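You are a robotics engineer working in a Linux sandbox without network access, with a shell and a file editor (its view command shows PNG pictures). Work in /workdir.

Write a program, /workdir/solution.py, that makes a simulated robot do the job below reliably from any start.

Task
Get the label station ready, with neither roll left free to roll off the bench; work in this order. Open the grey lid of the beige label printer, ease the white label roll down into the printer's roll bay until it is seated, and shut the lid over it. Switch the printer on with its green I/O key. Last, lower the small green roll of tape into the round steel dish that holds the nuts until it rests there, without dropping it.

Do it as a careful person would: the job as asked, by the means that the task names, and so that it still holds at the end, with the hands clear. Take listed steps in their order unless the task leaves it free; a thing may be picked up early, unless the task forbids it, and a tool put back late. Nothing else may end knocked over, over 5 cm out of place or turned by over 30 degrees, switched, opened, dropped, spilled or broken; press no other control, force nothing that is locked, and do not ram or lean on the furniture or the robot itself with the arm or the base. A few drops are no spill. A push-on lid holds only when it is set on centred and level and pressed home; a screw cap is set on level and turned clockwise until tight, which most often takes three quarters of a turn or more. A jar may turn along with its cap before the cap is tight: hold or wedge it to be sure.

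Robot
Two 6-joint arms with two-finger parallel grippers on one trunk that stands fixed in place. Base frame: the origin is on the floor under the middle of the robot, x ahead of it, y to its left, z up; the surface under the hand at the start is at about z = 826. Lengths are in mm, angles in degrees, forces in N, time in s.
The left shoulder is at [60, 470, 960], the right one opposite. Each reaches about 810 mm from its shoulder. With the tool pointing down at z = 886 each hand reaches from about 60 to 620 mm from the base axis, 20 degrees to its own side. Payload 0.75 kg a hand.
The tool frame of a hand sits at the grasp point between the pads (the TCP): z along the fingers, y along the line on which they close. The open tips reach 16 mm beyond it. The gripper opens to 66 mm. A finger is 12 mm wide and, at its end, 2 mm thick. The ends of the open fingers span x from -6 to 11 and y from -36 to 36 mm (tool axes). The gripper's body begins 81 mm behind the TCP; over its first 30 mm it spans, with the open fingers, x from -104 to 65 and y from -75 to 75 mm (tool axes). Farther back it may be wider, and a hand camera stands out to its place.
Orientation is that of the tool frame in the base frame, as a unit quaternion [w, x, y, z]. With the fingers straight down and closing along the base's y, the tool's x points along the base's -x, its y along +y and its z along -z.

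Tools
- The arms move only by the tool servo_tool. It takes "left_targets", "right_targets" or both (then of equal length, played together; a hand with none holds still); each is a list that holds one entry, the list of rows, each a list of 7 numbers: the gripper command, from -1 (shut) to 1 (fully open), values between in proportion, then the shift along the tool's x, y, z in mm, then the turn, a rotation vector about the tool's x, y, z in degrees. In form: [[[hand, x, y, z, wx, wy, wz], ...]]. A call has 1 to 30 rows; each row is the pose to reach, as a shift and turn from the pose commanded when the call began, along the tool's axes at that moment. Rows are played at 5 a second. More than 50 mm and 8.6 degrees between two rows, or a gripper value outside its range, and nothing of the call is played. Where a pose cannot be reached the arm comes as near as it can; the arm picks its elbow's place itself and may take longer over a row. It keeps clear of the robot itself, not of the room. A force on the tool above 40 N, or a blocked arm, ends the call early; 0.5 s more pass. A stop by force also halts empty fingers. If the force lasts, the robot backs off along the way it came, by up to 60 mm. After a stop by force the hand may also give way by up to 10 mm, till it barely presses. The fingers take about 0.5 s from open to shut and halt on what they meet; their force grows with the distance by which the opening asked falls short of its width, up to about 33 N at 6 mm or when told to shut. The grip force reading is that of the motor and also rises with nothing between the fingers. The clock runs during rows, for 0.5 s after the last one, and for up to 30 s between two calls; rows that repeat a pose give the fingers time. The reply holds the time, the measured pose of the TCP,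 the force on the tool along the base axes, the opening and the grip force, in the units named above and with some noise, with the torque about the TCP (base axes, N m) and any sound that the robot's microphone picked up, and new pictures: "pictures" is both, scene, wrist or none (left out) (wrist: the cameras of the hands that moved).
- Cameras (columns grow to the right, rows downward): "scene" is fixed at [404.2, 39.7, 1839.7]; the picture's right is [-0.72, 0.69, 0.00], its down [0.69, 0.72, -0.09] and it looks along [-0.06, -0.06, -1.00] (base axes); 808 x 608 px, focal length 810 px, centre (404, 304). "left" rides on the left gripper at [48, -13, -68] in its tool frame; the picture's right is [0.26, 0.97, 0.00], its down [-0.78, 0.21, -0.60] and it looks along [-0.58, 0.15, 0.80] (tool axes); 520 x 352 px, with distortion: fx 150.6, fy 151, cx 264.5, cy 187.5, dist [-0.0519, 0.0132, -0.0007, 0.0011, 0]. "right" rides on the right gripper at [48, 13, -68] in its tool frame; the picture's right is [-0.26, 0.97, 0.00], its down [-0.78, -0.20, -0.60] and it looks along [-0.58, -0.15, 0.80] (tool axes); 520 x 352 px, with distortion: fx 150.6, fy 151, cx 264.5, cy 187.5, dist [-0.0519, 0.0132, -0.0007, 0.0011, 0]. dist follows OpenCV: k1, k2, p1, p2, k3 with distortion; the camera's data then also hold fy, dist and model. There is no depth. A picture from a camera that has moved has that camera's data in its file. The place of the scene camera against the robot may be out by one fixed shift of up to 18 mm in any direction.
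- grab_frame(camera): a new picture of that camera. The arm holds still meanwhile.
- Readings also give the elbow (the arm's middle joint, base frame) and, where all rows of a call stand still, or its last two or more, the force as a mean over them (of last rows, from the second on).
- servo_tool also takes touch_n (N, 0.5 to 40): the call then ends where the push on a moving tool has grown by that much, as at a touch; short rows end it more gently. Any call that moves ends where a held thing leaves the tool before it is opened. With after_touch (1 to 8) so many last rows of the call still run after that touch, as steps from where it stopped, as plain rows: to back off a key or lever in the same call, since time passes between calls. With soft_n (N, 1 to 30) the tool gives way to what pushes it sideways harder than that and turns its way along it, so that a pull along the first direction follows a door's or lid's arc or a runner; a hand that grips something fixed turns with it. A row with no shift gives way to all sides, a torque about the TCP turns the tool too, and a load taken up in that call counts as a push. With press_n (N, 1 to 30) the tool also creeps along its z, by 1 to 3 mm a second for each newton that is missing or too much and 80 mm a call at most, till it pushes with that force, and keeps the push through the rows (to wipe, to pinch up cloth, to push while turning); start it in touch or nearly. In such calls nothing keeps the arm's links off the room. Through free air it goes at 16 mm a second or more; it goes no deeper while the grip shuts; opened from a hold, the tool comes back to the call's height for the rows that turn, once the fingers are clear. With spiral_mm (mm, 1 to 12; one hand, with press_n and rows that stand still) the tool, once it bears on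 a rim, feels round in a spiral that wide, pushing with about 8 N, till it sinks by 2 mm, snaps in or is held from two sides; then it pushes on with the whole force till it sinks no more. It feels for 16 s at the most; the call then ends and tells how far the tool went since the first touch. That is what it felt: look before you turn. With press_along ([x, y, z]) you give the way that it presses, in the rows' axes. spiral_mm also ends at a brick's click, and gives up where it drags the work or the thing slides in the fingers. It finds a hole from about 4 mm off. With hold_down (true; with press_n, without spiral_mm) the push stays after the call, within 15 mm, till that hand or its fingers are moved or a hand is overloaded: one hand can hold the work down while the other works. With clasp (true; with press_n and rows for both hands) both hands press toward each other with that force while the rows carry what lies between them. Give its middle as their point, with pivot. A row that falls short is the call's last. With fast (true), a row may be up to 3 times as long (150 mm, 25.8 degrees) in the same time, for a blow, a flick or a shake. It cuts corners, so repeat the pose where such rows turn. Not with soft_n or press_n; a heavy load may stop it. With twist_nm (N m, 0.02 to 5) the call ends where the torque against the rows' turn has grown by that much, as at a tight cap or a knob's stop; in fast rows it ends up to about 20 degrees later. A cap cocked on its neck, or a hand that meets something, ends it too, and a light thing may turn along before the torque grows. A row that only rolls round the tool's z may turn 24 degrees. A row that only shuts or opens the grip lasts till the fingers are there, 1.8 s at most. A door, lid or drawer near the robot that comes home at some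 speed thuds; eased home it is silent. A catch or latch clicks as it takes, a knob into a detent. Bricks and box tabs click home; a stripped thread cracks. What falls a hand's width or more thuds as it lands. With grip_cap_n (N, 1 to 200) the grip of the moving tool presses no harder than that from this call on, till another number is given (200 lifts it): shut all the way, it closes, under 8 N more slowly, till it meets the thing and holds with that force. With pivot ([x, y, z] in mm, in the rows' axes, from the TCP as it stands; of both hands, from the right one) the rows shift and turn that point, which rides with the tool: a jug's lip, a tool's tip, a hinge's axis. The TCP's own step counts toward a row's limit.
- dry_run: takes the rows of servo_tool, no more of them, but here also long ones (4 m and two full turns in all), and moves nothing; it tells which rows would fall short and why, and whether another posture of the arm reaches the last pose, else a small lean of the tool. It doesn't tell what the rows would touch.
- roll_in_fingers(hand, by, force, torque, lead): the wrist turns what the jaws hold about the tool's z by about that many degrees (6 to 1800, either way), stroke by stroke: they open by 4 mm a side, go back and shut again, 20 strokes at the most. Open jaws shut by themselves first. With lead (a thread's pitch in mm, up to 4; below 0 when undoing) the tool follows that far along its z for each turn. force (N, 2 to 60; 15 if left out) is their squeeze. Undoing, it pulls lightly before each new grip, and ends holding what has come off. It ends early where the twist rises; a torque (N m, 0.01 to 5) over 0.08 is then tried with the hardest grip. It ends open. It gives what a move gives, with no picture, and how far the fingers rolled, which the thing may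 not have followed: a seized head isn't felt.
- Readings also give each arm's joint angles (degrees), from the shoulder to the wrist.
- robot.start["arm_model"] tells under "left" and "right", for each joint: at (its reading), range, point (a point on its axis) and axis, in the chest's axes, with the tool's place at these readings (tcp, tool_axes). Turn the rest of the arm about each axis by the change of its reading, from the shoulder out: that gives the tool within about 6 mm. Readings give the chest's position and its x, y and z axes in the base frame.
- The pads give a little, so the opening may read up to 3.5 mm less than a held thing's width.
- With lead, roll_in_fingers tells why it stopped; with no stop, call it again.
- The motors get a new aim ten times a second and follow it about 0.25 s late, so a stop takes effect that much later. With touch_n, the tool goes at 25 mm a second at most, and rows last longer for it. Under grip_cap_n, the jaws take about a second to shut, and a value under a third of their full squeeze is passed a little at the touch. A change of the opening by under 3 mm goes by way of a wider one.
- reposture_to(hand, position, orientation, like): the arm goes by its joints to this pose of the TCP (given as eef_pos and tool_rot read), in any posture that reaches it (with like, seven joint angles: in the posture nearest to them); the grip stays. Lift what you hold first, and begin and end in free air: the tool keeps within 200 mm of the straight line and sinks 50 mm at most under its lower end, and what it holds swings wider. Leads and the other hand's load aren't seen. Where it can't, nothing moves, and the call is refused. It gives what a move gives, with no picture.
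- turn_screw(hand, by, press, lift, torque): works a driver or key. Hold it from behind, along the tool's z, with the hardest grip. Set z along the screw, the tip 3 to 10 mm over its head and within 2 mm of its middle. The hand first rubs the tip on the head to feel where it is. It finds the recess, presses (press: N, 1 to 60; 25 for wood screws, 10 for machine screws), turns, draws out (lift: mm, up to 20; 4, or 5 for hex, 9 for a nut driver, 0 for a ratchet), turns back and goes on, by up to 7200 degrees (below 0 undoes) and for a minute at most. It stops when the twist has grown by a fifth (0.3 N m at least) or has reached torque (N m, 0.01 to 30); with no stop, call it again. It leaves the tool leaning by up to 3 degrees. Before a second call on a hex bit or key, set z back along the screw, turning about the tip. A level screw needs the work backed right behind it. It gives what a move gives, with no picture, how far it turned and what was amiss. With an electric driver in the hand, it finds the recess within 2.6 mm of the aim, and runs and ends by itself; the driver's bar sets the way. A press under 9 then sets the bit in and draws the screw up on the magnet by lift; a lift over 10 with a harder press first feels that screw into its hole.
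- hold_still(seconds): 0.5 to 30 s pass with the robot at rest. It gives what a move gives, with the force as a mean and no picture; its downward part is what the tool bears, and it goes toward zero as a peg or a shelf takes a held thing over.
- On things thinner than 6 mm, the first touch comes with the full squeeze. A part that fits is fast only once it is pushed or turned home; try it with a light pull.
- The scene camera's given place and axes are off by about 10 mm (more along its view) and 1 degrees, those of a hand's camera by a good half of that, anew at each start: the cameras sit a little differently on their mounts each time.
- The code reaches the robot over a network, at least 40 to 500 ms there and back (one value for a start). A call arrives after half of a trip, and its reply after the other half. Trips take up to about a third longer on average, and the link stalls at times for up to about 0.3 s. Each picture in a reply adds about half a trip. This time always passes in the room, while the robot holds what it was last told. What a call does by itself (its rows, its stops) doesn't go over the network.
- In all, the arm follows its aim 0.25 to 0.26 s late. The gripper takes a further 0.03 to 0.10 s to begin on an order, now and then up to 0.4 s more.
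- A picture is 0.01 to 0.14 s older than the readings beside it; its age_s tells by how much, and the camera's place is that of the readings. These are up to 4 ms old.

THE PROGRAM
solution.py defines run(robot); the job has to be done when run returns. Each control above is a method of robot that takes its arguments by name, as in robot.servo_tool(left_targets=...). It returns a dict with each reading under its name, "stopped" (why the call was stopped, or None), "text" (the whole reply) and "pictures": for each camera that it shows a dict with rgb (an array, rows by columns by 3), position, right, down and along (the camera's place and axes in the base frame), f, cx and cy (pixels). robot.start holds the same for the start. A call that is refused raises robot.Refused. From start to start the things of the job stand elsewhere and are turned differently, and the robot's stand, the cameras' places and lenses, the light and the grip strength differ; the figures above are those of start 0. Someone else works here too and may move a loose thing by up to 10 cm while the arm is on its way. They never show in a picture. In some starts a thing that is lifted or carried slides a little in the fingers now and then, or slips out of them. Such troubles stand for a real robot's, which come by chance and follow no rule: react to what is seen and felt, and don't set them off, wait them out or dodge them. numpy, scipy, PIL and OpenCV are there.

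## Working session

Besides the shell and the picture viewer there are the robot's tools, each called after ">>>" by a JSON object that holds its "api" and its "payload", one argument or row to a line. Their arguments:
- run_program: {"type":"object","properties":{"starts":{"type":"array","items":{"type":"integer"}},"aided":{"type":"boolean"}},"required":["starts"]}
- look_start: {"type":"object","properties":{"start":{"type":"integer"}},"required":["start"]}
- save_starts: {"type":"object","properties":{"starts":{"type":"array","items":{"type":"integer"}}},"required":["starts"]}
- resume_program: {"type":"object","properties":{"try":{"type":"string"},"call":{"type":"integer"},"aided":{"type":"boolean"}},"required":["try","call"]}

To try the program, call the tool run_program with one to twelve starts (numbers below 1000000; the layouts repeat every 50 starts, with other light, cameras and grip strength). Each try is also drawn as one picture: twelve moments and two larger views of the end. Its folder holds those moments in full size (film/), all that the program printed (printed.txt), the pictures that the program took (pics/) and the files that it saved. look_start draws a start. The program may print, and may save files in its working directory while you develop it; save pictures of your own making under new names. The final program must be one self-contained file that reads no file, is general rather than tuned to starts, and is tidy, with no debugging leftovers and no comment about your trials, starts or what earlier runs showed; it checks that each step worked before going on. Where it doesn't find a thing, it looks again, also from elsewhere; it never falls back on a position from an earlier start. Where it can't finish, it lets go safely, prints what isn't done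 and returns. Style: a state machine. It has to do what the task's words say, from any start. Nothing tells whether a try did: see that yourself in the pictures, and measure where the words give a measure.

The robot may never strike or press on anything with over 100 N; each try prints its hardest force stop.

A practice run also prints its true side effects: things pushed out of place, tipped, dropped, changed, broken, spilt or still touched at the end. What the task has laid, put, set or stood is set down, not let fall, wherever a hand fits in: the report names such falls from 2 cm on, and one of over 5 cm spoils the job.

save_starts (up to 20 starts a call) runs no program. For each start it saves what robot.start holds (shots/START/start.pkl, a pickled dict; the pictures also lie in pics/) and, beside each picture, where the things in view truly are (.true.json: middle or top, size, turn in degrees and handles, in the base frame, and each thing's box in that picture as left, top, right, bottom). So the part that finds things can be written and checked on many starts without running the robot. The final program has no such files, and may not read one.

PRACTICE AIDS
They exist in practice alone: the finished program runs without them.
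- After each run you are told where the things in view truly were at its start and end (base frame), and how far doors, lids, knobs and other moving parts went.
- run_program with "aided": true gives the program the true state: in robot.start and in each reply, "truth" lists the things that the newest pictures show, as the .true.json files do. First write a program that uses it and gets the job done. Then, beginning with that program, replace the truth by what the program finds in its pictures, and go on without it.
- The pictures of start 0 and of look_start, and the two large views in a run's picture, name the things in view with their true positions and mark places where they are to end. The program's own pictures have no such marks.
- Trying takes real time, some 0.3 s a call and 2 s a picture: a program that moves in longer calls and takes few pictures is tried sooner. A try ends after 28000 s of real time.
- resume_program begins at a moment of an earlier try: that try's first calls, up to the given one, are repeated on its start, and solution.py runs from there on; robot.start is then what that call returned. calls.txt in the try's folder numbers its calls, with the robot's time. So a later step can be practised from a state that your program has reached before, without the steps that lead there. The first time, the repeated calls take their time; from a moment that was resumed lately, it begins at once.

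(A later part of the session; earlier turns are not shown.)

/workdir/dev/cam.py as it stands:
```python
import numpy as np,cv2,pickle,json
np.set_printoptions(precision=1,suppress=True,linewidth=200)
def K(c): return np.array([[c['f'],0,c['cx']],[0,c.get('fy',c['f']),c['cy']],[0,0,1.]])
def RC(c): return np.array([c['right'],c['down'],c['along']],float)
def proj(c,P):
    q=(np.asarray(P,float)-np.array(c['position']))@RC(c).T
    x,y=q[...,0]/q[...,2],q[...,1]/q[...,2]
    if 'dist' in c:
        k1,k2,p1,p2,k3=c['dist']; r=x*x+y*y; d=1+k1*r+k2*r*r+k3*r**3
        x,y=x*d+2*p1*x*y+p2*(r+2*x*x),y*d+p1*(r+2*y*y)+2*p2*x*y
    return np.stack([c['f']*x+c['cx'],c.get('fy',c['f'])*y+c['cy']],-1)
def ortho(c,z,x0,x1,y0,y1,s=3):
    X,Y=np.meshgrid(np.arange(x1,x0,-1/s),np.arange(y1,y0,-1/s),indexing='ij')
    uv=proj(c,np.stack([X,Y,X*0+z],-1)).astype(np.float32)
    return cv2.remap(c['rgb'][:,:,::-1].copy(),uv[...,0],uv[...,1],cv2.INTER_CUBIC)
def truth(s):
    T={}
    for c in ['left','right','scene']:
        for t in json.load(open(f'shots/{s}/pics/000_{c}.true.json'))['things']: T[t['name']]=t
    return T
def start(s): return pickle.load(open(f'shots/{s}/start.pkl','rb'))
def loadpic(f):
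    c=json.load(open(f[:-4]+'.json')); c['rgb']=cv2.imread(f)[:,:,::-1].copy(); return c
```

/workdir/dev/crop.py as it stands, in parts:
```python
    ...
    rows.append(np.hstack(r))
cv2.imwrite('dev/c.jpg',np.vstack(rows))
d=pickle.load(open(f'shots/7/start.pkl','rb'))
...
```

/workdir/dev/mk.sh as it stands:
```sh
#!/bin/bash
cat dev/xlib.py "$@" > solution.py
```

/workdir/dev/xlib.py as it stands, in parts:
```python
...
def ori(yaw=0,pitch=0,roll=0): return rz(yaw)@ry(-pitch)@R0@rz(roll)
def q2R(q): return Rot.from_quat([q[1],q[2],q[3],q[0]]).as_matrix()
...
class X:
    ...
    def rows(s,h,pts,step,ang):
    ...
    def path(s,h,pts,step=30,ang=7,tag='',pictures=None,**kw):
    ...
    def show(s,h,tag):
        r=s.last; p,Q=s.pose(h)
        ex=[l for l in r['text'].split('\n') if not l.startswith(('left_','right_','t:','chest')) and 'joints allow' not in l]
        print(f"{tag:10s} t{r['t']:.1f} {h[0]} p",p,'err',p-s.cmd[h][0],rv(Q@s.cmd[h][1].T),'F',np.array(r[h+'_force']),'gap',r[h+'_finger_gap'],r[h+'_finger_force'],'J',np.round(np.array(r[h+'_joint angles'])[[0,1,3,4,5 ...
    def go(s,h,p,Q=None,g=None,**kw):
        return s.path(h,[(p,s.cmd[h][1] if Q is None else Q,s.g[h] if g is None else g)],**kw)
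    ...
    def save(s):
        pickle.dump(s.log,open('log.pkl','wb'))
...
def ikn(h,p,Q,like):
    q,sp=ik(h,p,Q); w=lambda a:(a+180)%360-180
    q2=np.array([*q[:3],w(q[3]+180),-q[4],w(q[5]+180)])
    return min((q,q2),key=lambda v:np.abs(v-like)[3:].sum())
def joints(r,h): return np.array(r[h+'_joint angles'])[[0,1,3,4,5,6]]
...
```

>>> {"api": "run_program", "payload": {
  "starts": [3,6]
}}

```text
start 3: the program ran to its end; ended at 163 s after 137 calls; force stops 0; side effects: none; picture: runs/007_start3/film.png
truly, at the start (base frame, mm): printer lid middle [457.0, 95.0, 928.0], turned to -0.0 degrees (shut 0.0, open 105.0); label roll middle [295.0, -93.0, 864.0], turned -61.0 degrees; printer power key middle [355.0, 135.0, 901.0], slid to -0.0 (shut 0.0, open 2.0); insulating tape middle [441.0, -248.0, 835.0], turned -43.0 degrees; parts dish top [490.0, -110.0, 840.0], turned -90.0 degrees; print key middle [355.0, 55.0, 901.0], slid to -0.0 (shut 0.0, open 2.0); label printer middle [417.0, 95.0, 864.0], turned -90.0 degrees; nut middle [460.0, -122.0, 844.0], turned 25.0 degrees; nut middle [482.0, -80.0, 844.0], turned -21.0 degrees; nut middle [488.0, -113.0, 844.0], turned 2.0 degrees; nut middle [494.0, -141.0, 844.0], turned -90.0 degrees; steel parts dish middle [490.0, -110.0, 847.0], turned -90.0 degrees; nut middle [516.0, -126.0, 844.0], turned -67.0 degrees; nut middle [520.0, -99.0, 844.0], turned -44.0 degrees; label printer plug middle [585.0, 263.0, 906.0], turned 0.0 degrees
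truly, at the end (base frame, mm): printer lid middle [457.0, 95.0, 928.0], turned to -0.0 degrees (shut 0.0, open 105.0); label roll middle [323.0, -159.0, 864.0], turned -64.0 degrees; printer's roll bay top [458.0, 95.0, 838.0], turned -90.0 degrees; printer power key middle [355.0, 135.0, 901.0], slid to -0.0 (shut 0.0, open 2.0); insulating tape middle [441.0, -248.0, 835.0], turned -43.0 degrees; parts dish top [490.0, -110.0, 840.0], turned -90.0 degrees; print key middle [355.0, 55.0, 901.0], slid to -0.0 (shut 0.0, open 2.0); label printer middle [417.0, 95.0, 864.0], turned -90.0 degrees; nut middle [460.0, -122.0, 844.0], turned 25.0 degrees; nut middle [494.0, -141.0, 844.0], turned -90.0 degrees; parts scale middle [425.0, -485.0, 863.0], turned -90.0 degrees; nut middle [488.0, -113.0, 844.0], turned 2.0 degrees; steel parts dish middle [490.0, -110.0, 847.0], turned -90.0 degrees; nut middle [516.0, -126.0, 844.0], turned -67.0 degrees; nut middle [482.0, -80.0, 844.0], turned -21.0 degrees; nut middle [520.0, -99.0, 844.0], turned -44.0 degrees
truly, parts that move: printer lid turns from 0 (shut) to 105 (open) degrees: -0 at the start, -0 to -0 on the way, -0 at the end; printer power key slides from 0 (shut) to 2 (open) mm: -0 at the start, -0 to -0 on the way, -0 at the end; print key slides from 0 (shut) to 2 (open) mm: -0 at the start, -0 to -0 on the way, -0 at the end; left bench drawer slides from 0 (shut) to 360 (open) mm: 0 at the start, 0 to 0 on the way, 0 at the end; scale power key slides from 0 (shut) to 2 (open) mm: -0 at the start, -0 to -0 on the way, -0 at the end; tare key slides from 0 (shut) to 2 (open) mm: -0 at the start, -0 to -0 on the way, -0 at the end
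park       t2.2 l p [ 280.5  328.9 1148.6] err [ 0.5 -1.1 -1.4] [-0.1  0.3  0.1] F [ 8.2 -6.2  9.9] gap 66.0 0.0 J [ 32. -16.  90.   0. 106.  32.] 
repost     t6.3 r p [ 449.3   30.9 1015.7] err [-0.7  0.9 -4.3] [-0.3 -0.   0. ] F [1.8 4.  5.4] gap 66.3 0.1 J [ 38.  34.  78. -89. -50. -18.] 
.8, 4.0, 5.4]
right_ft_torque: [-0.22, -0.13, -0.3]
right_finger_gap: 66.3
right_finger_force: 0.1
right_joint angles: [38.2, 34.2, 0.0, 78.0, -89.0, -49.9, -17.9]
right_elbow: [232.5, -337.3, 1174.3]
chest position: [-0.1, -0.0, 960.2]
chest axes: [[1.0, 0.0, 0.0], [0.0, 1.0, 0.0], [0.0, 0.0, 1.0]]
repost     t46.5 r p [ 331.4 -149.1  967.2] err [  1.4   0.9 -12.8] [-1.7  0.6  0.2] F [ 7.7 12.7 -2.8] gap 66.3 0.1 J [ 68.   2. 121. -62.  47.   7.] 
e: [7.7, 12.7, -2.8]
right_ft_torque: [0.14, 0.03, 0.3]
right_finger_gap: 66.3
right_finger_force: 0.1
right_joint angles: [67.7, 1.6, 0.0, 120.6, -61.9, 47.2, 7.0]
right_elbow: [85.1, -407.4, 1256.3]
chest position: [-0.1, -0.0, 960.2]
chest axes: [[1.0, 0.0, 0.0], [0.0, 1.0, 0.0], [0.0, 0.0, 1.0]]
repost     t86.6 r p [ 396.4 -261.6  944.6] err [-3.6 -1.6 -5.4] [-0.6  0.5  0.3] F [-12.8  -7.6  -3.3] gap 66.3 0.0 J [32. 11. 98. -0. 72.  2.] 
-12.8, -7.6, -3.3]
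right_ft_torque: [0.11, -0.31, 0.06]
right_finger_gap: 66.3
right_finger_force: 0.0
right_joint angles: [32.0, 10.9, 0.0, 98.3, -0.3, 71.6, 1.8]
right_elbow: [158.7, -408.6, 1241.0]
chest position: [-0.1, -0.0, 960.2]
chest axes: [[1.0, 0.0, 0.0], [0.0, 1.0, 0.0], [0.0, 0.0, 1.0]]
repost     t125.5 l p [ 377.6  134.4 1013.2] err [-2.4  4.4 -6.8] [0.8 1.1 0.3] F [-10.7  11.9  -4.8] gap 66.0 0.0 J [47. 15. 80. -0. 77.  2.] 
ce: [7.0, 3.2, 1.0]
right_ft_torque: [-0.12, 0.29, 0.02]
right_finger_gap: 66.3
right_finger_force: 0.2
right_joint angles: [30.0, 5.9, 0.0, 109.8, 0.6, 65.2, 2.3]
right_elbow: [138.5, -425.2, 1250.0]
chest position: [-0.1, -0.0, 960.2]
chest axes: [[1.0, 0.0, 0.0], [0.0, 1.0, 0.0], [0.0, 0.0, 1.0]]

start 6: the program ran to its end; ended at 150 s after 137 calls; force stops 0; side effects: none; picture: runs/007_start6/film.png
truly, at the start (base frame, mm): printer lid middle [457.0, 145.0, 928.0], turned to -0.0 degrees (shut 0.0, open 105.0); label roll middle [326.0, -22.0, 864.0], turned -21.0 degrees; printer power key middle [355.0, 185.0, 901.0], slid to -0.0 (shut 0.0, open 2.0); insulating tape middle [447.0, -213.0, 835.0], turned 42.0 degrees; parts dish top [490.0, -60.0, 840.0], turned -90.0 degrees; print key middle [355.0, 105.0, 901.0], slid to -0.0 (shut 0.0, open 2.0); label printer middle [417.0, 145.0, 864.0], turned -90.0 degrees; nut middle [460.0, -72.0, 844.0], turned 25.0 degrees; nut middle [488.0, -63.0, 844.0], turned 2.0 degrees; nut middle [482.0, -30.0, 844.0], turned -21.0 degrees; nut middle [494.0, -91.0, 844.0], turned -90.0 degrees; steel parts dish middle [490.0, -60.0, 847.0], turned -90.0 degrees; nut middle [516.0, -76.0, 844.0], turned -67.0 degrees; nut middle [520.0, -49.0, 844.0], turned -44.0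 degrees
truly, at the end (base frame, mm): printer lid middle [457.0, 145.0, 928.0], turned to -0.0 degrees (shut 0.0, open 105.0); label roll middle [326.0, -22.0, 864.0], turned -21.0 degrees; printer's roll bay top [458.0, 145.0, 838.0], turned -90.0 degrees; printer power key middle [355.0, 185.0, 901.0], slid to -0.0 (shut 0.0, open 2.0); insulating tape middle [447.0, -213.0, 835.0], turned 42.0 degrees; parts dish top [490.0, -60.0, 840.0], turned -90.0 degrees; print key middle [355.0, 105.0, 901.0], slid to -0.0 (shut 0.0, open 2.0); label printer middle [417.0, 145.0, 864.0], turned -90.0 degrees; parts scale middle [425.0, -435.0, 863.0], turned -90.0 degrees; nut middle [494.0, -91.0, 844.0], turned -90.0 degrees; nut middle [460.0, -72.0, 844.0], turned 25.0 degrees; label printer cord middle [559.0, 237.0, 836.0]; nut middle [488.0, -63.0, 844.0], turned 2.0 degrees; nut middle [482.0, -30.0, 844.0], turned -21.0 degrees; nut middle [516.0, -76.0, 844.0], turned -67.0 degrees; steel parts dish middle [490.0, -60.0, 847.0], turned -90.0 degrees
truly, parts that move: printer lid turns from 0 (shut) to 105 (open) degrees: -0 at the start, -0 to -0 on the way, -0 at the end; printer power key slides from 0 (shut) to 2 (open) mm: -0 at the start, -0 to -0 on the way, -0 at the end; print key slides from 0 (shut) to 2 (open) mm: -0 at the start, -0 to -0 on the way, -0 at the end; left bench drawer slides from 0 (shut) to 360 (open) mm: 0 at the start, 0 to 0 on the way, 0 at the end; scale power key slides from 0 (shut) to 2 (open) mm: -0 at the start, -0 to -0 on the way, -0 at the end; tare key slides from 0 (shut) to 2 (open) mm: -0 at the start, -0 to -0 on the way, -0 at the end; right bench drawer slides from 0 (shut) to 360 (open) mm: 0 at the start,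 0 to 0 on the way, 0 at the end
park       t2.0 l p [ 281.4  327.9 1148.2] err [ 1.4 -2.1 -1.8] [0.2 0.8 0.1] F [11.  -6.8  9.4] gap 66.1 0.1 J [ 32. -15.  89.   0. 107.  33.] 
repost     t6.0 r p [ 449.9   31.1 1014.8] err [-0.1  1.1 -5.2] [-0.4  0.1 -0.2] F [0.9 1.  4.9] gap 66.0 0.1 J [ 38.  34.  78. -89. -50. -18.] 
[0.9, 1.0, 4.9]
right_ft_torque: [-0.1, -0.03, -0.38]
right_finger_gap: 66.0
right_finger_force: 0.1
right_joint angles: [38.3, 34.2, 0.0, 78.0, -88.9, -49.7, -17.9]
right_elbow: [231.7, -335.4, 1174.5]
chest position: [0.1, 0.1, 959.7]
chest axes: [[1.0, 0.0, 0.0], [0.0, 1.0, 0.0], [0.0, 0.0, 1.0]]
repost     t43.0 r p [ 330.5 -149.   966.4] err [  0.5   1.  -13.6] [-1.7  0.8  0.2] F [ 6.3 12.6 -3.6] gap 66.0 0.1 J [ 68.   2. 121. -62.  47.   7.] 
ce: [6.3, 12.6, -3.6]
right_ft_torque: [0.21, 0.02, 0.31]
right_finger_gap: 66.0
right_finger_force: 0.1
right_joint angles: [67.8, 1.7, 0.0, 120.6, -61.7, 47.2, 7.0]
right_elbow: [87.3, -406.2, 1261.4]
chest position: [0.1, 0.1, 959.7]
chest axes: [[1.0, 0.0, 0.0], [0.0, 1.0, 0.0], [0.0, 0.0, 1.0]]
repost     t79.5 r p [ 397.6 -261.3  945.7] err [-2.4 -1.3 -4.3] [-0.6  0.3  0.2] F [-12.9  -8.3  -3.5] gap 66.0 0.0 J [32. 11. 98. -0. 72.  2.] 
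[-12.9, -8.3, -3.5]
right_ft_torque: [0.14, -0.32, -0.05]
right_finger_gap: 66.0
right_finger_force: 0.0
right_joint angles: [31.9, 11.0, 0.0, 98.1, -0.3, 71.6, 1.8]
right_elbow: [159.9, -408.6, 1243.8]
chest position: [0.1, 0.1, 959.7]
chest axes: [[1.0, 0.0, 0.0], [0.0, 1.0, 0.0], [0.0, 0.0, 1.0]]
repost     t115.1 l p [ 377.1  134.3 1014.7] err [-2.9  4.3 -5.3] [0.7 0.9 0.6] F [-11.1  12.3  -4.7] gap 66.1 0.0 J [47. 14. 80. -0. 77.  2.] 
orce: [8.6, 4.2, 0.9]
right_ft_torque: [-0.19, 0.24, 0.08]
right_finger_gap: 66.0
right_finger_force: 0.1
right_joint angles: [29.8, 6.1, 0.0, 109.7, 0.6, 65.5, 2.1]
right_elbow: [137.2, -426.3, 1252.6]
chest position: [0.1, 0.1, 959.7]
chest axes: [[1.0, 0.0, 0.0], [0.0, 1.0, 0.0], [0.0, 0.0, 1.0]]
```

```bash
cd /workdir && cat > dev/fric.py <<'E'
import sys; sys.path.insert(0,'dev')
from xlib import *
np.set_printoptions(precision=2,suppress=True)
for f in sys.argv[1:]:
    D=pickle.load(open(f+'/data.pkl','rb')); rows=[]
    for h,p,Q,r,k in D:
        j=joints(r,h); qc=ikn(h,p,Q,j); qm=ikn(h,r[h+'_eef_pos'],q2R(r[h+'_tool_rot']),j)
        rows.append((k,qc,qm,j))
    for g in range(4):
        G=rows[g*34:(g+1)*34]
        E=np.array([r[2]-r[1] for r in G]); M=np.diff(np.array([r[2] for r in G]),axis=0)
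        print(f,g,'model-read',np.mean([r[2]-r[3] for r in G],0))
        for j in range(6):
            up=E[1:,j][M[:,j]>.3]; dn=E[1:,j][M[:,j]<-.3]
            print('   j',j,'up %.2f+-%.2f  down %.2f+-%.2f'%(up.mean(),up.std(),dn.mean(),dn.std()),'holdmove %.2f'%max(abs(M[i-1,j]) for i in range(1,34) if G[i][0]=='hold'),end=';' if j%3<2 else '\n')
E
python3 dev/fric.py runs/007_start3 runs/007_start6
```

```text
runs/007_start3 0 model-read [ 0.01 -0.06  0.05 -0.03 -0.05  0.07]
   j 0 up -0.19+-0.04  down 0.11+-0.07 holdmove 0.04;   j 1 up 0.23+-0.08  down 2.73+-0.07 holdmove 0.10;   j 2 up -0.07+-0.19  down 1.11+-0.19 holdmove 0.11
   j 3 up -0.50+-0.18  down -0.05+-0.23 holdmove 0.03;   j 4 up -0.08+-0.07  down 0.29+-0.14 holdmove 0.13;   j 5 up -0.34+-0.24  down 0.05+-0.21 holdmove 0.14
runs/007_start3 1 model-read [-0.01 -0.06  0.09 -0.03 -0.04  0.07]
   j 0 up -0.18+-0.09  down 0.33+-0.08 holdmove 0.10;   j 1 up 0.03+-0.12  down 1.77+-0.11 holdmove 0.07;   j 2 up -0.23+-0.13  down 0.88+-0.11 holdmove 0.23
   j 3 up 0.02+-0.32  down 0.45+-0.34 holdmove 0.20;   j 4 up -0.21+-0.19  down 0.36+-0.15 holdmove 0.09;   j 5 up -0.15+-0.36  down 0.22+-0.32 holdmove 0.28
runs/007_start3 2 model-read [-0.   -0.08  0.11 -0.01 -0.06  0.03]
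   j 0 up -0.09+-0.13  down 0.23+-0.15 holdmove 0.05;   j 1 up 0.01+-0.15  down 2.03+-0.10 holdmove 0.09;   j 2 up -0.09+-0.11  down 0.93+-0.24 holdmove 0.27
   j 3 up -0.12+-0.14  down 0.15+-0.20 holdmove 0.08;   j 4 up -0.31+-0.21  down 0.18+-0.13 holdmove 0.18;   j 5 up -0.10+-0.23  down 0.14+-0.26 holdmove 0.22
runs/007_start3 3 model-read [ 0.01 -0.08  0.1  -0.01 -0.07  0.06]
   j 0 up -0.12+-0.15  down 0.24+-0.12 holdmove 0.02;   j 1 up 0.13+-0.12  down 2.16+-0.09 holdmove 0.07;   j 2 up -0.08+-0.20  down 0.76+-0.21 holdmove 0.21
   j 3 up -0.24+-0.12  down 0.24+-0.15 holdmove 0.09;   j 4 up -0.18+-0.13  down 0.31+-0.13 holdmove 0.05;   j 5 up -0.15+-0.26  down 0.25+-0.19 holdmove 0.03
runs/007_start6 0 model-read [ 0.   -0.05  0.05 -0.01 -0.04  0.06]
   j 0 up -0.10+-0.07  down 0.10+-0.07 holdmove 0.05;   j 1 up 0.19+-0.16  down 2.68+-0.12 holdmove 0.10;   j 2 up 0.04+-0.19  down 0.95+-0.26 holdmove 0.10
   j 3 up -0.49+-0.22  down 0.07+-0.24 holdmove 0.04;   j 4 up -0.03+-0.16  down 0.30+-0.24 holdmove 0.11;   j 5 up -0.54+-0.28  down 0.05+-0.16 holdmove 0.07
runs/007_start6 1 model-read [-0.01 -0.08  0.09 -0.03 -0.06  0.07]
   j 0 up -0.11+-0.08  down 0.19+-0.20 holdmove 0.18;   j 1 up -0.05+-0.20  down 1.88+-0.25 holdmove 0.09;   j 2 up -0.04+-0.16  down 0.81+-0.11 holdmove 0.27
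   j 3 up -0.08+-0.20  down 0.44+-0.19 holdmove 0.37;   j 4 up -0.18+-0.20  down 0.15+-0.34 holdmove 0.18;   j 5 up -0.26+-0.31  down 0.13+-0.34 holdmove 0.42
runs/007_start6 2 model-read [-0.01 -0.09  0.11  0.01 -0.07  0.03]
   j 0 up -0.27+-0.06  down 0.18+-0.13 holdmove 0.03;   j 1 up -0.04+-0.12  down 1.80+-0.24 holdmove 0.11;   j 2 up -0.10+-0.32  down 0.78+-0.12 holdmove 0.53
   j 3 up -0.04+-0.11  down 0.24+-0.13 holdmove 0.00;   j 4 up -0.24+-0.10  down 0.29+-0.23 holdmove 0.42;   j 5 up -0.48+-0.12  down 0.14+-0.12 holdmove 0.16
runs/007_start6 3 model-read [ 0.01 -0.08  0.12 -0.01 -0.08  0.06]
   j 0 up -0.15+-0.06  down 0.30+-0.10 holdmove 0.08;   j 1 up -0.02+-0.09  down 2.39+-0.09 holdmove 0.12;   j 2 up -0.02+-0.32  down 0.94+-0.20 holdmove 0.20
   j 3 up -0.18+-0.09  down 0.17+-0.18 holdmove 0.12;   j 4 up -0.43+-0.14  down 0.32+-0.16 holdmove 0.13;   j 5 up -0.18+-0.14  down 0.33+-0.21 holdmove 0.10
```

```bash
cd /workdir
cat > dev/e7.py <<'E'
def run(robot):
    x=X(robot); R='right'; L='left'
    x.go(L,[330,520,1000],ori(20,0),tag='park')
    x.go(R,[420,-470,1000],ori(0,0),tag='park')
    for g in (1,.4,-.2,-1):
        r=robot.servo_tool(left_targets=[[[g,0,0,0,0,0,0]]*3],right_targets=[[[g,0,0,0,0,0,0]]*3],pictures='wrist'); x.log.append(('gap',r))
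    x.save()
E
dev/mk.sh dev/e7.py
```

```text
(no output)
```

>>> {"api": "run_program", "payload": {
  "starts": [7],
  "aided": true
}}

```text
start 7: the program ran to its end; ended at 12 s after 6 calls; force stops 0; side effects: none; picture: runs/008_start7/film.png
truly, at the start (base frame, mm): printer lid middle [507.0, 45.0, 928.0], turned to -0.0 degrees (shut 0.0, open 105.0); label roll middle [397.0, -234.0, 864.0], turned -24.0 degrees; printer power key middle [405.0, 85.0, 901.0], slid to -0.0 (shut 0.0, open 2.0); insulating tape middle [523.0, -292.0, 835.0], turned -97.0 degrees; parts dish top [540.0, -160.0, 840.0], turned -90.0 degrees; print key middle [405.0, 5.0, 901.0], slid to -0.0 (shut 0.0, open 2.0); nut middle [510.0, -172.0, 844.0], turned 25.0 degrees; nut middle [538.0, -163.0, 844.0], turned 2.0 degrees; nut middle [544.0, -191.0, 844.0], turned -90.0 degrees; nut middle [532.0, -130.0, 844.0], turned -21.0 degrees; steel parts dish middle [540.0, -160.0, 847.0], turned -90.0 degrees; nut middle [566.0, -176.0, 844.0], turned -67.0 degrees; nut middle [570.0, -149.0, 844.0], turned -44.0 degrees; label printer middle [467.0, 45.0, 864.0], turned -90.0 degrees
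truly, at the end (base frame, mm): printer lid middle [507.0, 45.0, 928.0], turned to -0.0 degrees (shut 0.0, open 105.0); label roll middle [397.0, -234.0, 864.0], turned -24.0 degrees; printer power key middle [405.0, 85.0, 901.0], slid to -0.0 (shut 0.0, open 2.0); insulating tape middle [523.0, -292.0, 835.0], turned -97.0 degrees; parts dish top [540.0, -160.0, 840.0], turned -90.0 degrees; parts scale middle [475.0, -535.0, 863.0], turned -90.0 degrees; scale power key middle [372.0, -610.0, 869.0], slid to -0.0 (shut 0.0, open 2.0); tare key middle [372.0, -650.0, 869.0], slid to -0.0 (shut 0.0, open 2.0); right bench drawer middle [456.0, -569.0, 679.0], slid to 0.0 (shut 0.0, open 360.0); nut middle [544.0, -191.0, 844.0], turned -90.0 degrees; nut middle [510.0, -172.0, 844.0], turned 25.0 degrees; nut middle [566.0, -176.0, 844.0], turned -67.0 degrees; nut middle [538.0, -163.0, 844.0], turned 2.0 degrees; steel parts dish middle [540.0, -160.0, 847.0], turned -90.0 degrees; pick card middle [710.0, -285.0, 826.0], turned 93.0 degrees; nut middle [570.0, -149.0, 844.0], turned -44.0 degrees
truly, parts that move: printer lid turns from 0 (shut) to 105 (open) degrees: -0 at the start, -0 to -0 on the way, -0 at the end; printer power key slides from 0 (shut) to 2 (open) mm: -0 at the start, -0 to -0 on the way, -0 at the end; print key slides from 0 (shut) to 2 (open) mm: -0 at the start, -0 to -0 on the way, -0 at the end; scale power key slides from 0 (shut) to 2 (open) mm: -0 at the start, -0 to -0 on the way, -0 at the end; tare key slides from 0 (shut) to 2 (open) mm: -0 at the start, -0 to -0 on the way, -0 at the end; right bench drawer slides from 0 (shut) to 360 (open) mm: 0 at the start, 0 to 0 on the way, 0 at the end; come key slides from 0 (shut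) to 2 (open) mm: -0 at the start, -0 to -0 on the way, -0 at the end; down key slides from 0 (shut) to 2 (open) mm: -0 at the start, -0 to -0 on the way, -0 at the end
park       t1.9 l p [ 330.1  519.3 1005.9] err [ 0.1 -0.7  5.9] [-0.  -0.5 -0.4] F [2.3 0.4 7.3] gap 66.3 0.1 J [-10. -15. 117.   0.  78.   9.] 
park       t5.0 r p [ 418.6 -467.8 1002.4] err [-1.4  2.2  2.4] [ 0.5 -0.   0.1] F [-3.   1.2  2.9] gap 66.1 0.0 J [  0.   1. 100.   0.  79.  -0.]
```

```bash
cd /workdir && python3 - <<'E'
import sys,glob; sys.path.insert(0,'dev')
from cam import *
log=pickle.load(open(sorted(glob.glob('runs/*'))[-1]+'/log.pkl','rb')); out=[]
G=[r for t,r in log if t=='gap']
print([(r['left_finger_gap'],r['right_finger_gap']) for r in G], {k:v for k,v in G[0]['pictures']['left'].items() if k!='rgb'})
for r in (G[0],G[2]):
    im=r['pictures']['left']['rgb'][110:352,:,::-1]; s=3.5
    o=cv2.resize(im,None,fx=s,fy=s,interpolation=cv2.INTER_CUBIC); o=(255*(o/255.)**.6).astype(np.uint8)
    for t in range(0,520,20): cv2.putText(o,str(t),(int((t+.5)*s),24),0,.4,(0,255,255)); cv2.line(o,(int((t+.5)*s),0),(int((t+.5)*s),10),(0,255,255))
    for t in range(120,352,20): cv2.putText(o,str(t),(12,int((t-109.5)*s)),0,.4,(0,255,255)); cv2.line(o,(0,int((t-109.5)*s)),(10,int((t-109.5)*s)),(0,255,255))
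    out.append(o)
cv2.imwrite('dev/c.jpg',np.vstack(out))
E
```

```text
[(66.3, 66.1), (45.8, 46.2), (26.2, 26.1), (0.0, 0.0)] {'position': array([ 288.2,  491.7, 1071.3]), 'right': array([-0.6,  0.8, -0. ]), 'down': array([0.7, 0.5, 0.6]), 'along': array([ 0.5,  0.3, -0.8]), 'f': 150.6, 'cx': 264.5, 'cy': 187.5, 'fy': 151.0, 'dist': array([-0.1,  0. , -0. ,  0. ,  0. ]), 'model': 'radial', 'age_s': 0.114}
```

View /workdir/dev/c.jpg

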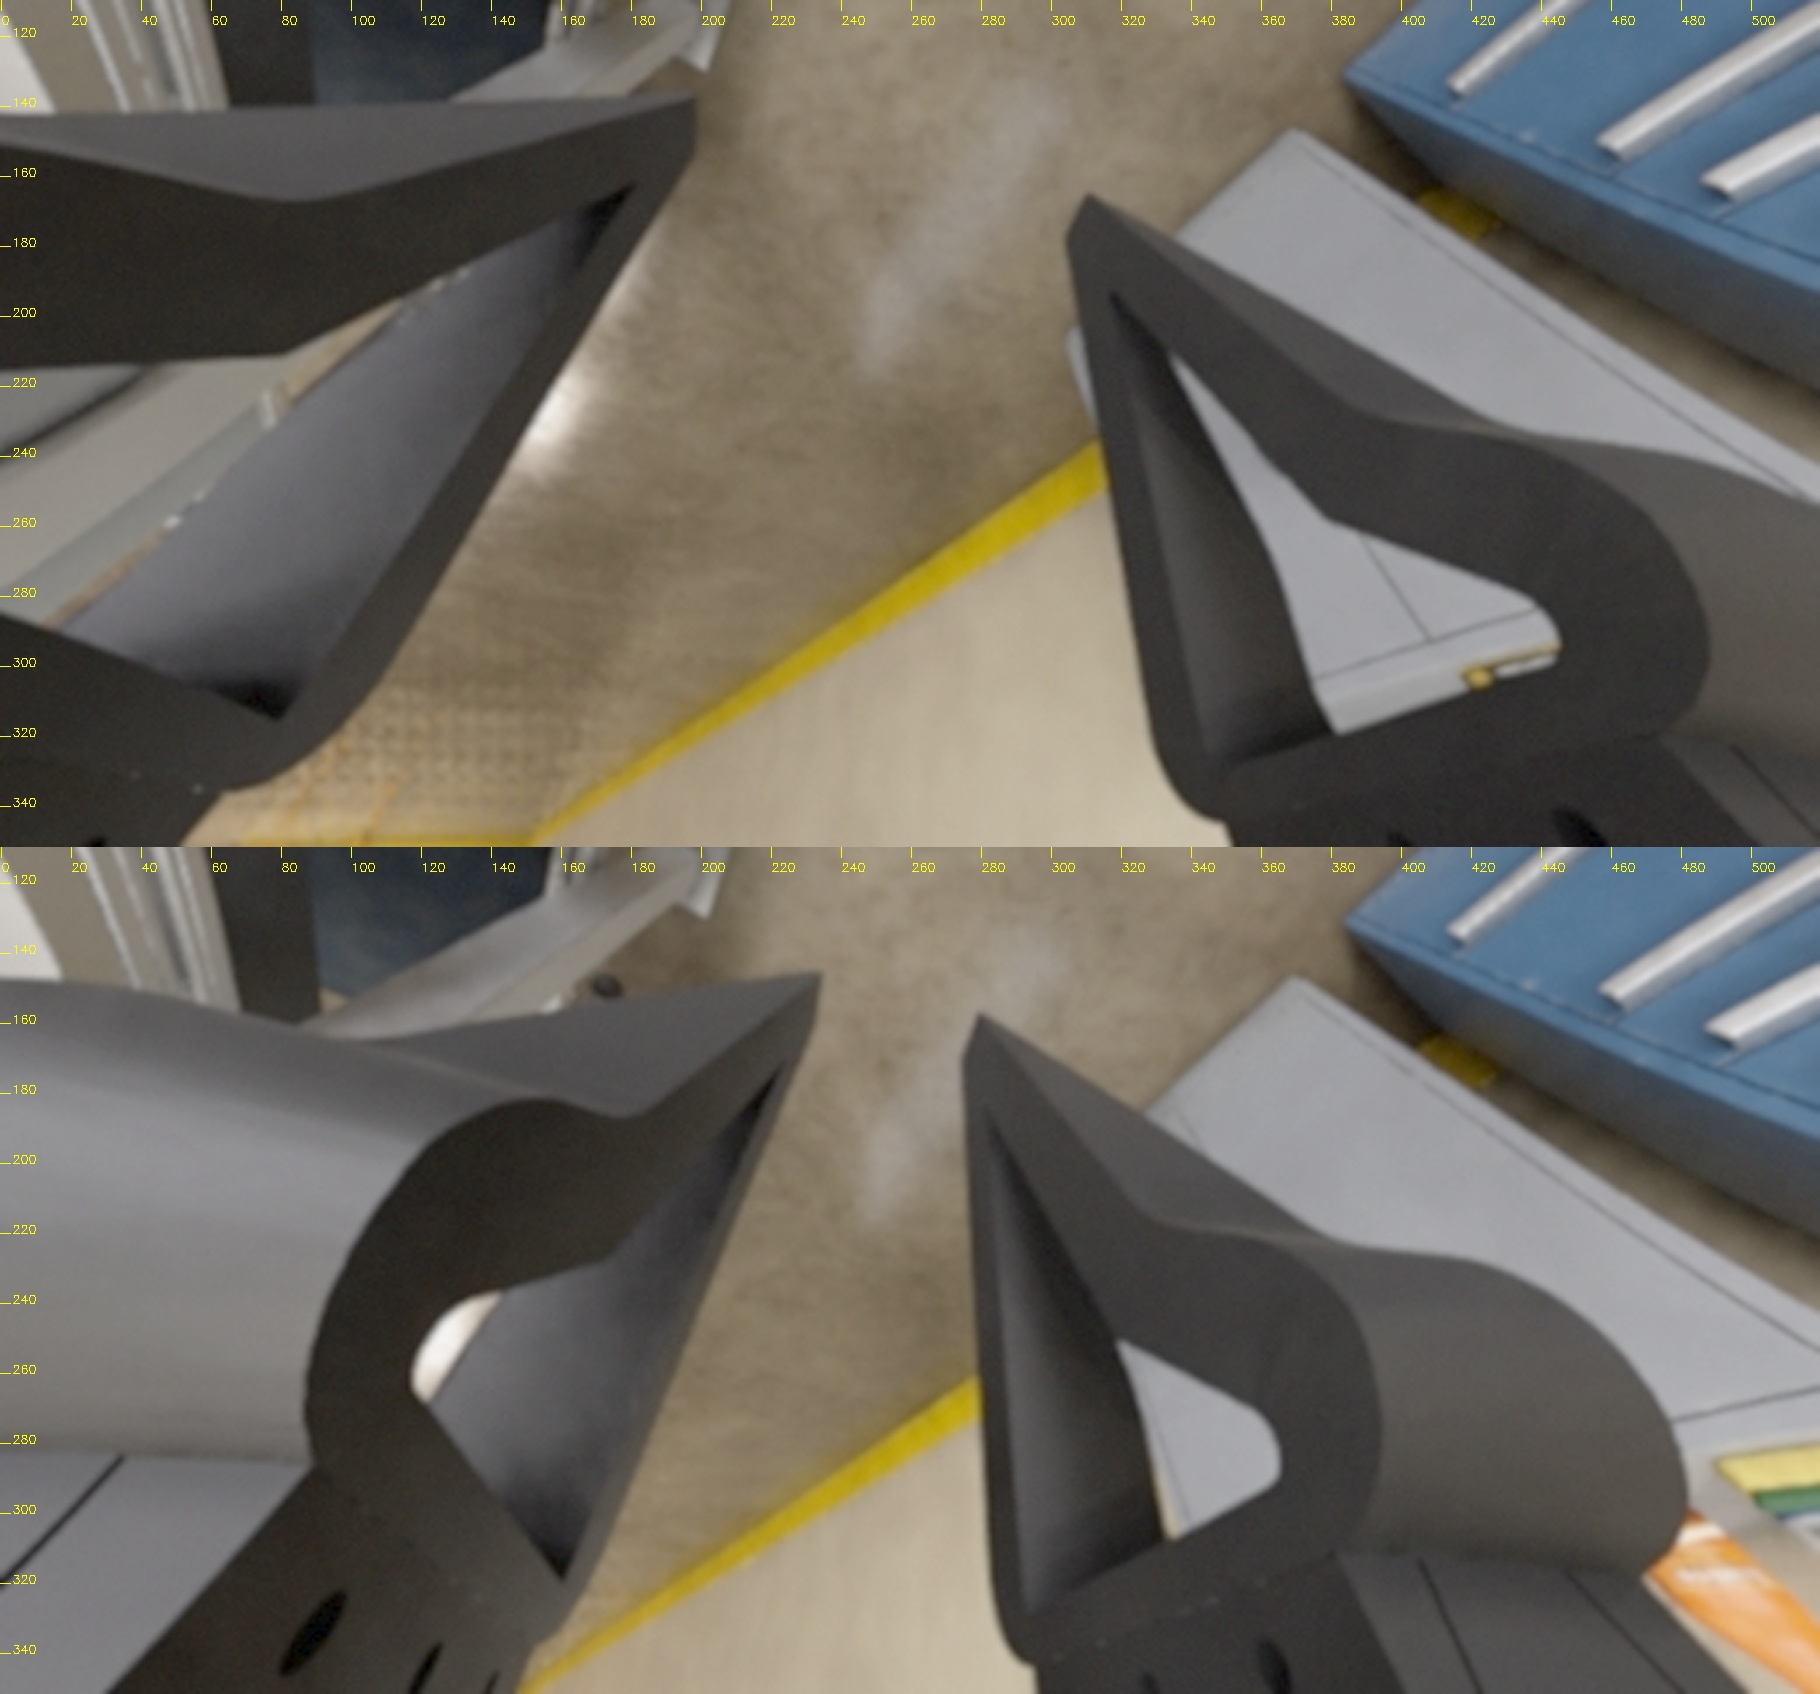

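```bash
mkdir -p /workdir/src && cd /workdir && cat > src/10_geom.py <<'E'
# ---------------------------------------------------------------- geometry

UP = np.array([0.0, 0.0, 1.0])


def vec(*values):
    return np.array(values, float)


def unit(v):
    return v / np.maximum(np.linalg.norm(v, axis=-1, keepdims=True), 1e-9)


def turn(rotvec):
    """Rotation matrix of a rotation vector in degrees."""
    return cv2.Rodrigues(np.radians(np.asarray(rotvec, float)))[0]


def rotvec(matrix):
    return Rotation.from_matrix(matrix).as_rotvec(degrees=True)


def rot_y(angle):
    return turn([0, angle, 0])


def rot_z(angle):
    return turn([0, 0, angle])


def wrap(angle):
    return (angle + 180) % 360 - 180


def heading(v):
    return np.degrees(np.arctan2(v[1], v[0]))


def level(azimuth):
    return rot_z(azimuth)[:, 0]


class Pose:
    """A rigid frame: place p and axes R (as columns)."""

    def __init__(self, p=(0, 0, 0), R=np.eye(3)):
        self.p, self.R = np.array(p, float), np.array(R, float)

    def __call__(self, points):
        return np.asarray(points, float) @ self.R.T + self.p

    def __matmul__(self, other):
        return Pose(self(other.p), self.R @ other.R)

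    def inv(self):
        return Pose(-self.R.T @ self.p, self.R.T)

    def shifted(self, shift):
        return Pose(self.p + shift, self.R)

    def nudged(self, step):
        """Shifted by step[:3] and turned about its own origin by step[3:], both in the outer axes."""
        return Pose(self.p + step[:3], turn(step[3:]) @ self.R)

    def step_to(self, other):
        return np.r_[other.p - self.p, rotvec(other.R @ self.R.T)]


E
cat > src/20_view.py <<'E'
# ---------------------------------------------------------------- pictures and edge fitting

GREY = vec(1, 1, 1) / 3


class View:
    """A picture with its lens and the pose of its camera."""

    def __init__(self, picture):
        self.rgb = np.ascontiguousarray(picture["rgb"][..., :3]).astype(np.float32)
        axes = np.array([picture["right"], picture["down"], picture["along"]], float).T
        self.pose = Pose(picture["position"], Rotation.from_matrix(axes).as_matrix())
        self.focal = vec(picture["f"], picture.get("fy", picture["f"]))
        self.centre = vec(picture["cx"], picture["cy"]) - 0.5
        self.dist = np.array(picture.get("dist", np.zeros(5)), float)
        self.hidden = np.zeros(self.rgb.shape[:2], np.uint8)

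    def project(self, points):
        local = (np.asarray(points, float) - self.pose.p) @ self.pose.R
        depth = np.maximum(local[..., 2], 0.2 * np.linalg.norm(local, axis=-1) + 1e-9)
        x, y = local[..., 0] / depth, local[..., 1] / depth
        k1, k2, p1, p2, k3 = self.dist
        r = x * x + y * y
        gain = 1 + r * (k1 + r * (k2 + r * k3))
        bent = np.stack([x * gain + 2 * p1 * x * y + p2 * (r + 2 * x * x),
                         y * gain + 2 * p2 * x * y + p1 * (r + 2 * y * y)], -1)
        return bent * self.focal + self.centre

    def rays(self, pixels):
        pixels = np.asarray(pixels, float)
        flat = ((pixels - self.centre) / self.focal).reshape(-1, 1, 2)
        flat = cv2.undistortPoints(flat, np.eye(3), self.dist).reshape(pixels.shape)
        return unit(np.concatenate([flat, np.ones_like(flat[..., :1])], -1)) @ self.pose.R.T

    def on_level(self, pixels, z):
        """The points at height z that these pixels show."""
        rays = self.rays(pixels)
        return self.pose.p + rays * ((z - self.pose.p[2]) / np.minimum(rays[..., 2:], -0.02))

    def sample(self, pixels, image=None):
        pixels = np.clip(pixels, -50, 2000).astype(np.float32)
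        image = self.rgb if image is None else image
        flat = pixels.reshape(-1, 2)
        grid = np.resize(flat, (-(-len(flat) // 512), 512, 2))
        values = cv2.remap(image, grid, None, cv2.INTER_LINEAR, borderMode=cv2.BORDER_REPLICATE)
        return values.reshape(-1, *image.shape[2:])[:len(flat)].reshape(pixels.shape[:-1] + image.shape[2:])

    def shows(self, pixels, margin=3):
        rows, cols = self.hidden.shape
        inside = np.all((pixels >= margin) & (pixels <= vec(cols, rows) - 1 - margin), -1)
        return inside & (self.sample(pixels, self.hidden) == 0)

    def hide(self, corners, grow=0):
        """Marks what lies behind the convex hull of these points as not seen."""
        hull = cv2.convexHull(np.round(np.clip(self.project(corners), -3000, 3000)).astype(np.int32))
        cv2.fillConvexPoly(self.hidden, hull, 255)
        if grow:
            cv2.polylines(self.hidden, [hull], True, 255, 2 * grow)


class Edges:
    """Points on a thing's edges, each with its tangent, the way to its brighter side, and the
    mix of colours in which that side is brighter."""

    def __init__(self, points, tangents, bright, mix=GREY):
        self.points = np.asarray(points, float).reshape(-1, 3)
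        self.tangents, self.bright, self.mix = (
            np.broadcast_to(a, self.points.shape) for a in (tangents, bright, mix))

    def _parts(self):
        return self.points, self.tangents, self.bright, self.mix

    def __len__(self):
        return len(self.points)

    def __add__(self, other):
        return Edges(*(np.vstack(pair) for pair in zip(self._parts(), other._parts())))

    def __getitem__(self, chosen):
        return Edges(*(a[chosen] for a in self._parts()))

    def placed(self, pose):
        return Edges(pose(self.points), self.tangents @ pose.R.T, self.bright @ pose.R.T, self.mix)

    def in_picture(self, view):
        """Pixels, and unit normals towards the brighter side."""
        pixels = view.project(self.points)
        along = unit(view.project(self.points + 0.2 * self.tangents) - pixels)
        normals = np.stack([-along[..., 1], along[..., 0]], -1)
        side = np.sum((view.project(self.points + 0.2 * self.bright) - pixels) * normals, -1)
        return pixels, normals * np.where(side < 0, -1, 1)[..., None]


NO_EDGES = Edges(np.zeros((0, 3)), 0, 0)


def line(start, end, bright, count, mix=GREY):
    start, end = np.asarray(start, float), np.asarray(end, float)
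    share = (np.arange(count)[:, None] + 0.5) / count
    return Edges(start + share * (end - start), unit(end - start), np.asarray(bright, float), mix)


def ring(centre, radius, outward, count, mix=GREY):
    """A circle round the z axis; outward is 1 where the outside is the brighter side, else -1."""
    angle = np.arange(count) * 2 * np.pi / count
    spokes = np.stack([np.cos(angle), np.sin(angle), 0 * angle], -1)
    return Edges(centre + radius * spokes, np.cross(UP, spokes), outward * spokes, mix)


def find_steps(view, pixels, normals, mix, reach):
    """Offset along each normal of the best step in brightness, and that step's height."""
    offsets = np.arange(-reach - 1.5, reach + 1.6, 0.5)
    along = np.stack([normals[:, 1], -normals[:, 0]], -1)[:, None]
    track = pixels[:, None] + offsets[:, None] * normals[:, None]
    profile = sum(view.sample(track + side * along) for side in (-1, 0, 1)) / 3
    profile = np.einsum("nkc,nc->nk", profile, mix)
    steps, offsets = profile[:, 4:] - profile[:, :-4], offsets[2:-2]
    peak = (steps[:, 1:-1] >= steps[:, :-2]) & (steps[:, 1:-1] >= steps[:, 2:])
    merit = peak * np.sqrt(np.maximum(steps[:, 1:-1], 0)) * np.exp(-0.5 * (offsets[1:-1] / reach) ** 2)
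    best, rows = merit.argmax(1) + 1, np.arange(len(pixels))
    before, top, after = (steps[rows, best + k] for k in (-1, 0, 1))
    fine = np.clip(0.25 * (after - before) / np.maximum(2 * top - before - after, 1e-3), -0.25, 0.25)
    return offsets[best] + fine, top * (merit.max(1) > 0)


def fit_edges(targets, pose, prior, reaches=(8, 5, 3, 2, 2), faint=5.0):
    """Moves a pose until its model edges lie on the pictures' edges.

    targets holds (view, function from a pose to its visible edges in its own frame); prior gives
    weighted residuals of a pose. Returns the pose and the numbers of points that fit and were tried."""
    fitting = tried = 0
    for reach in reaches:
        matches, tried = [], 0
        for view, model in targets:
            edges = model(pose)
            if not len(edges):
                continue
            pixels, normals = edges.placed(pose).in_picture(view)
            seen = view.shows(pixels)
            if not seen.any():
                continue
            offset, height = find_steps(view, pixels[seen], normals[seen], edges.mix[seen], reach)
            found = pixels[seen] + offset[:, None] * normals[seen]
            trust = np.clip((height - faint) / (3 * faint), 0, 1) * view.shows(found)
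            matches.append((view, edges.points[seen], found, normals[seen], trust))
            tried += int(seen.sum())
        if not matches:
            return pose, 0, 0
        trust = np.concatenate([m[4] for m in matches])

        def misfit(trial):
            return np.concatenate([np.sum((v.project(trial(p)) - f) * n, -1) for v, p, f, n, _ in matches])

        for scale in np.geomspace(reach / 2, max(reach / 5, 0.5), 4):
            error, held = misfit(pose), prior(pose)
            weight = np.sqrt(trust) / (1 + (error / scale) ** 2) / max(scale, 0.8)
            trials = [pose.nudged(0.01 * axis) for axis in np.eye(6)]
            slope = np.array([np.r_[(misfit(t) - error) * weight, prior(t) - held] for t in trials]).T / 0.01
            step = np.linalg.solve(slope.T @ slope + 1e-4 * np.eye(6), -slope.T @ np.r_[error * weight, held])
            pose = pose.nudged(step)
        fitting = int(np.sum((np.abs(misfit(pose)) < 1.0) & (trust > 0.1)))
    return pose, fitting, tried


def near(pose, mm, degrees):
    """A prior that holds a pose near this one."""
    spread = np.r_[np.ones(3) * mm, np.ones(3) * degrees]
    return lambda trial: pose.step_to(trial) / spread


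def best_shifts(targets, pose, shifts, blur, count=1):
    """The pose shifted so that its edges meet the most steps in the pictures, best first."""
    score = np.zeros(len(shifts))
    for view, model in targets:
        edges = model(pose).placed(pose)
        _, normals = edges.in_picture(view)
        smooth = cv2.GaussianBlur(view.rgb, (0, 0), blur / 2)
        for first in range(0, len(shifts), 500):
            pixels = view.project(edges.points + shifts[first:first + 500, None])
            step = view.sample(pixels + blur * normals, smooth) - view.sample(pixels - blur * normals, smooth)
            step = np.maximum(np.sum(step * edges.mix, -1), 0)
            score[first:first + 500] += np.sum(step / (step + 15) * view.shows(pixels), 1)
    chosen = []
    for _ in range(count):
        chosen.append(shifts[score.argmax()])
        score[np.linalg.norm(shifts - chosen[-1], axis=1) < 6] = -1
    return [pose.shifted(shift) for shift in chosen]


def lattice(spans, pitch):
    axes = [np.arange(-(span // pitch), span // pitch + 1) * pitch for span in spans]
    return np.stack(np.meshgrid(*axes), -1).reshape(-1, 3).astype(float)


E
cat > src/00_head.py <<'E'
"""Gets the label station ready: loads the label printer, switches it on, puts the tape in the dish."""

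import cv2
import numpy as np
from scipy.spatial.transform import Rotation

E
cat > dev/L.py <<'E'
import glob,pickle,json,sys
for _f in sorted(glob.glob('/workdir/src/[0-8]*.py')): exec(compile(open(_f).read(),_f,'exec'))
np.set_printoptions(precision=2,suppress=True,linewidth=200)
def q2R(q): return Rotation.from_quat([q[1],q[2],q[3],q[0]]).as_matrix()
def truth(s):
    T={}
    for c in ['left','right','scene']:
        for t in json.load(open(f'/workdir/shots/{s}/pics/000_{c}.true.json'))['things']: T[t['name']]=t
    return T
def start(s): return pickle.load(open(f'/workdir/shots/{s}/start.pkl','rb'))
def toolpose(r,h): return Pose(r[h+'_eef_pos'],q2R(r[h+'_tool_rot']))
def draw(view,edges=None,s=2,gamma=.75,col=(0,0,255),label=None,box=None):
    o=(255*(view.rgb[:,:,::-1]/255.)**gamma).astype(np.uint8)
    o[view.hidden>0]=(o[view.hidden>0]*[1,.7,.7]).astype(np.uint8)
    x0,y0,x1,y1=box or (0,0,o.shape[1],o.shape[0])
    o=cv2.warpAffine(o,np.array([[s,0,(.5-x0)*s-.5],[0,s,(.5-y0)*s-.5]]),(int((x1-x0)*s),int((y1-y0)*s)),flags=cv2.INTER_CUBIC)
    for e,c in zip(edges if isinstance(edges,list) else [edges],[col,(0,255,0),(255,0,255),(255,255,0)]):
        if e is None or not len(e): continue
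        for p in (view.project(e.points if isinstance(e,Edges) else e)+.5-[x0,y0])*s-.5:
            if np.all(np.abs(p)<5000): cv2.circle(o,tuple(np.round(p*8).astype(int)),8,c,-1,cv2.LINE_AA,3)
    if label is not None: cv2.putText(o,str(label),(5,16),0,.5,(0,255,255),1)
    return o
def sheet(ims,cols,f='/workdir/dev/c.jpg'):
    h=max(i.shape[0] for i in ims); w=max(i.shape[1] for i in ims)
    ims=[cv2.copyMakeBorder(i,0,h-i.shape[0],0,w-i.shape[1],0) for i in ims]
    while len(ims)%cols: ims.append(ims[0]*0)
    cv2.imwrite(f,np.vstack([np.hstack(ims[i:i+cols]) for i in range(0,len(ims),cols)]))
E
cat > dev/fing.py <<'E'
exec(open('dev/L.py').read())
from scipy.optimize import least_squares
log=pickle.load(open('runs/008_start7/log.pkl','rb')); G=[r for t,r in log if t=='gap']
def tview(r,h):
    v=View(r['pictures'][h]); v.pose=toolpose(r,h).inv()@v.pose; return v
print(tview(G[0],'left').pose.p,tview(G[0],'left').pose.R.T,tview(G[0],'right').pose.p)
obs=[(0,-1,(198,137.5),(198,152.5),(2,142),(108,304)),(0,1,(310.5,165),(304,178),(420,228),(328,318)),(2,-1,(234,145),(232.5,159),(100,163),(163,317)),(2,1,(280,157.5),(274.5,170),(375,221),(283,320))]
def res(x):
    P=Pose().nudged(x[:6]); m=x[6:]; out=[x[:3]/4,x[3:6]/.5,[(m[0]+m[1])/1,(m[2]-16)/.5]]
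    for k,s,n,f,b,a in obs:
        v=tview(G[k],'left'); g=G[k]['left_finger_gap']/2
        N=vec(m[0],s*(g+m[3]),m[2]); F=vec(m[1],s*(g+m[4]),m[2])
        out+= [v.project(P(N))-n, v.project(P(F))-f]
        for p0,p1,u in ((N,vec(m[5],s*(g+m[6]),-20),b),(F,vec(m[7],s*(g+m[8]),-35),a)):
            nrm=unit(np.cross(P(p0)-v.pose.p,P(p1)-v.pose.p)); out.append([150*nrm@v.rays(np.array(u,float))])
    return np.concatenate(out)
r=least_squares(res,np.r_[np.zeros(6),6,-6,16,1,0,17,14,-22,0]); print(r.x,np.abs(r.fun).max(),r.fun)
E
python3 dev/fing.py
```

```text
[ 47.86 -12.27 -68.23] [[ 0.26  0.97  0.  ]
 [-0.78  0.21 -0.6 ]
 [-0.58  0.15  0.8 ]] [ 47.6   12.95 -68.8 ]
[  7.21  -6.86  -1.13   0.07   0.03   0.27   4.77  -4.54  15.98   0.92   0.62  10.93  20.19 -25.73   6.99] 1.8021946918575604 [ 1.8  -1.72 -0.28  0.15  0.06  0.53  0.22 -0.03  0.45 -0.24  0.71 -0.04  0.41 -0.99  0.19  0.32  0.13 -0.66 -0.28 -0.7  -0.42  0.49 -0.66  0.83  0.45  0.27 -0.04 -0.38  0.32 -0.    1.11 -0.05]
```

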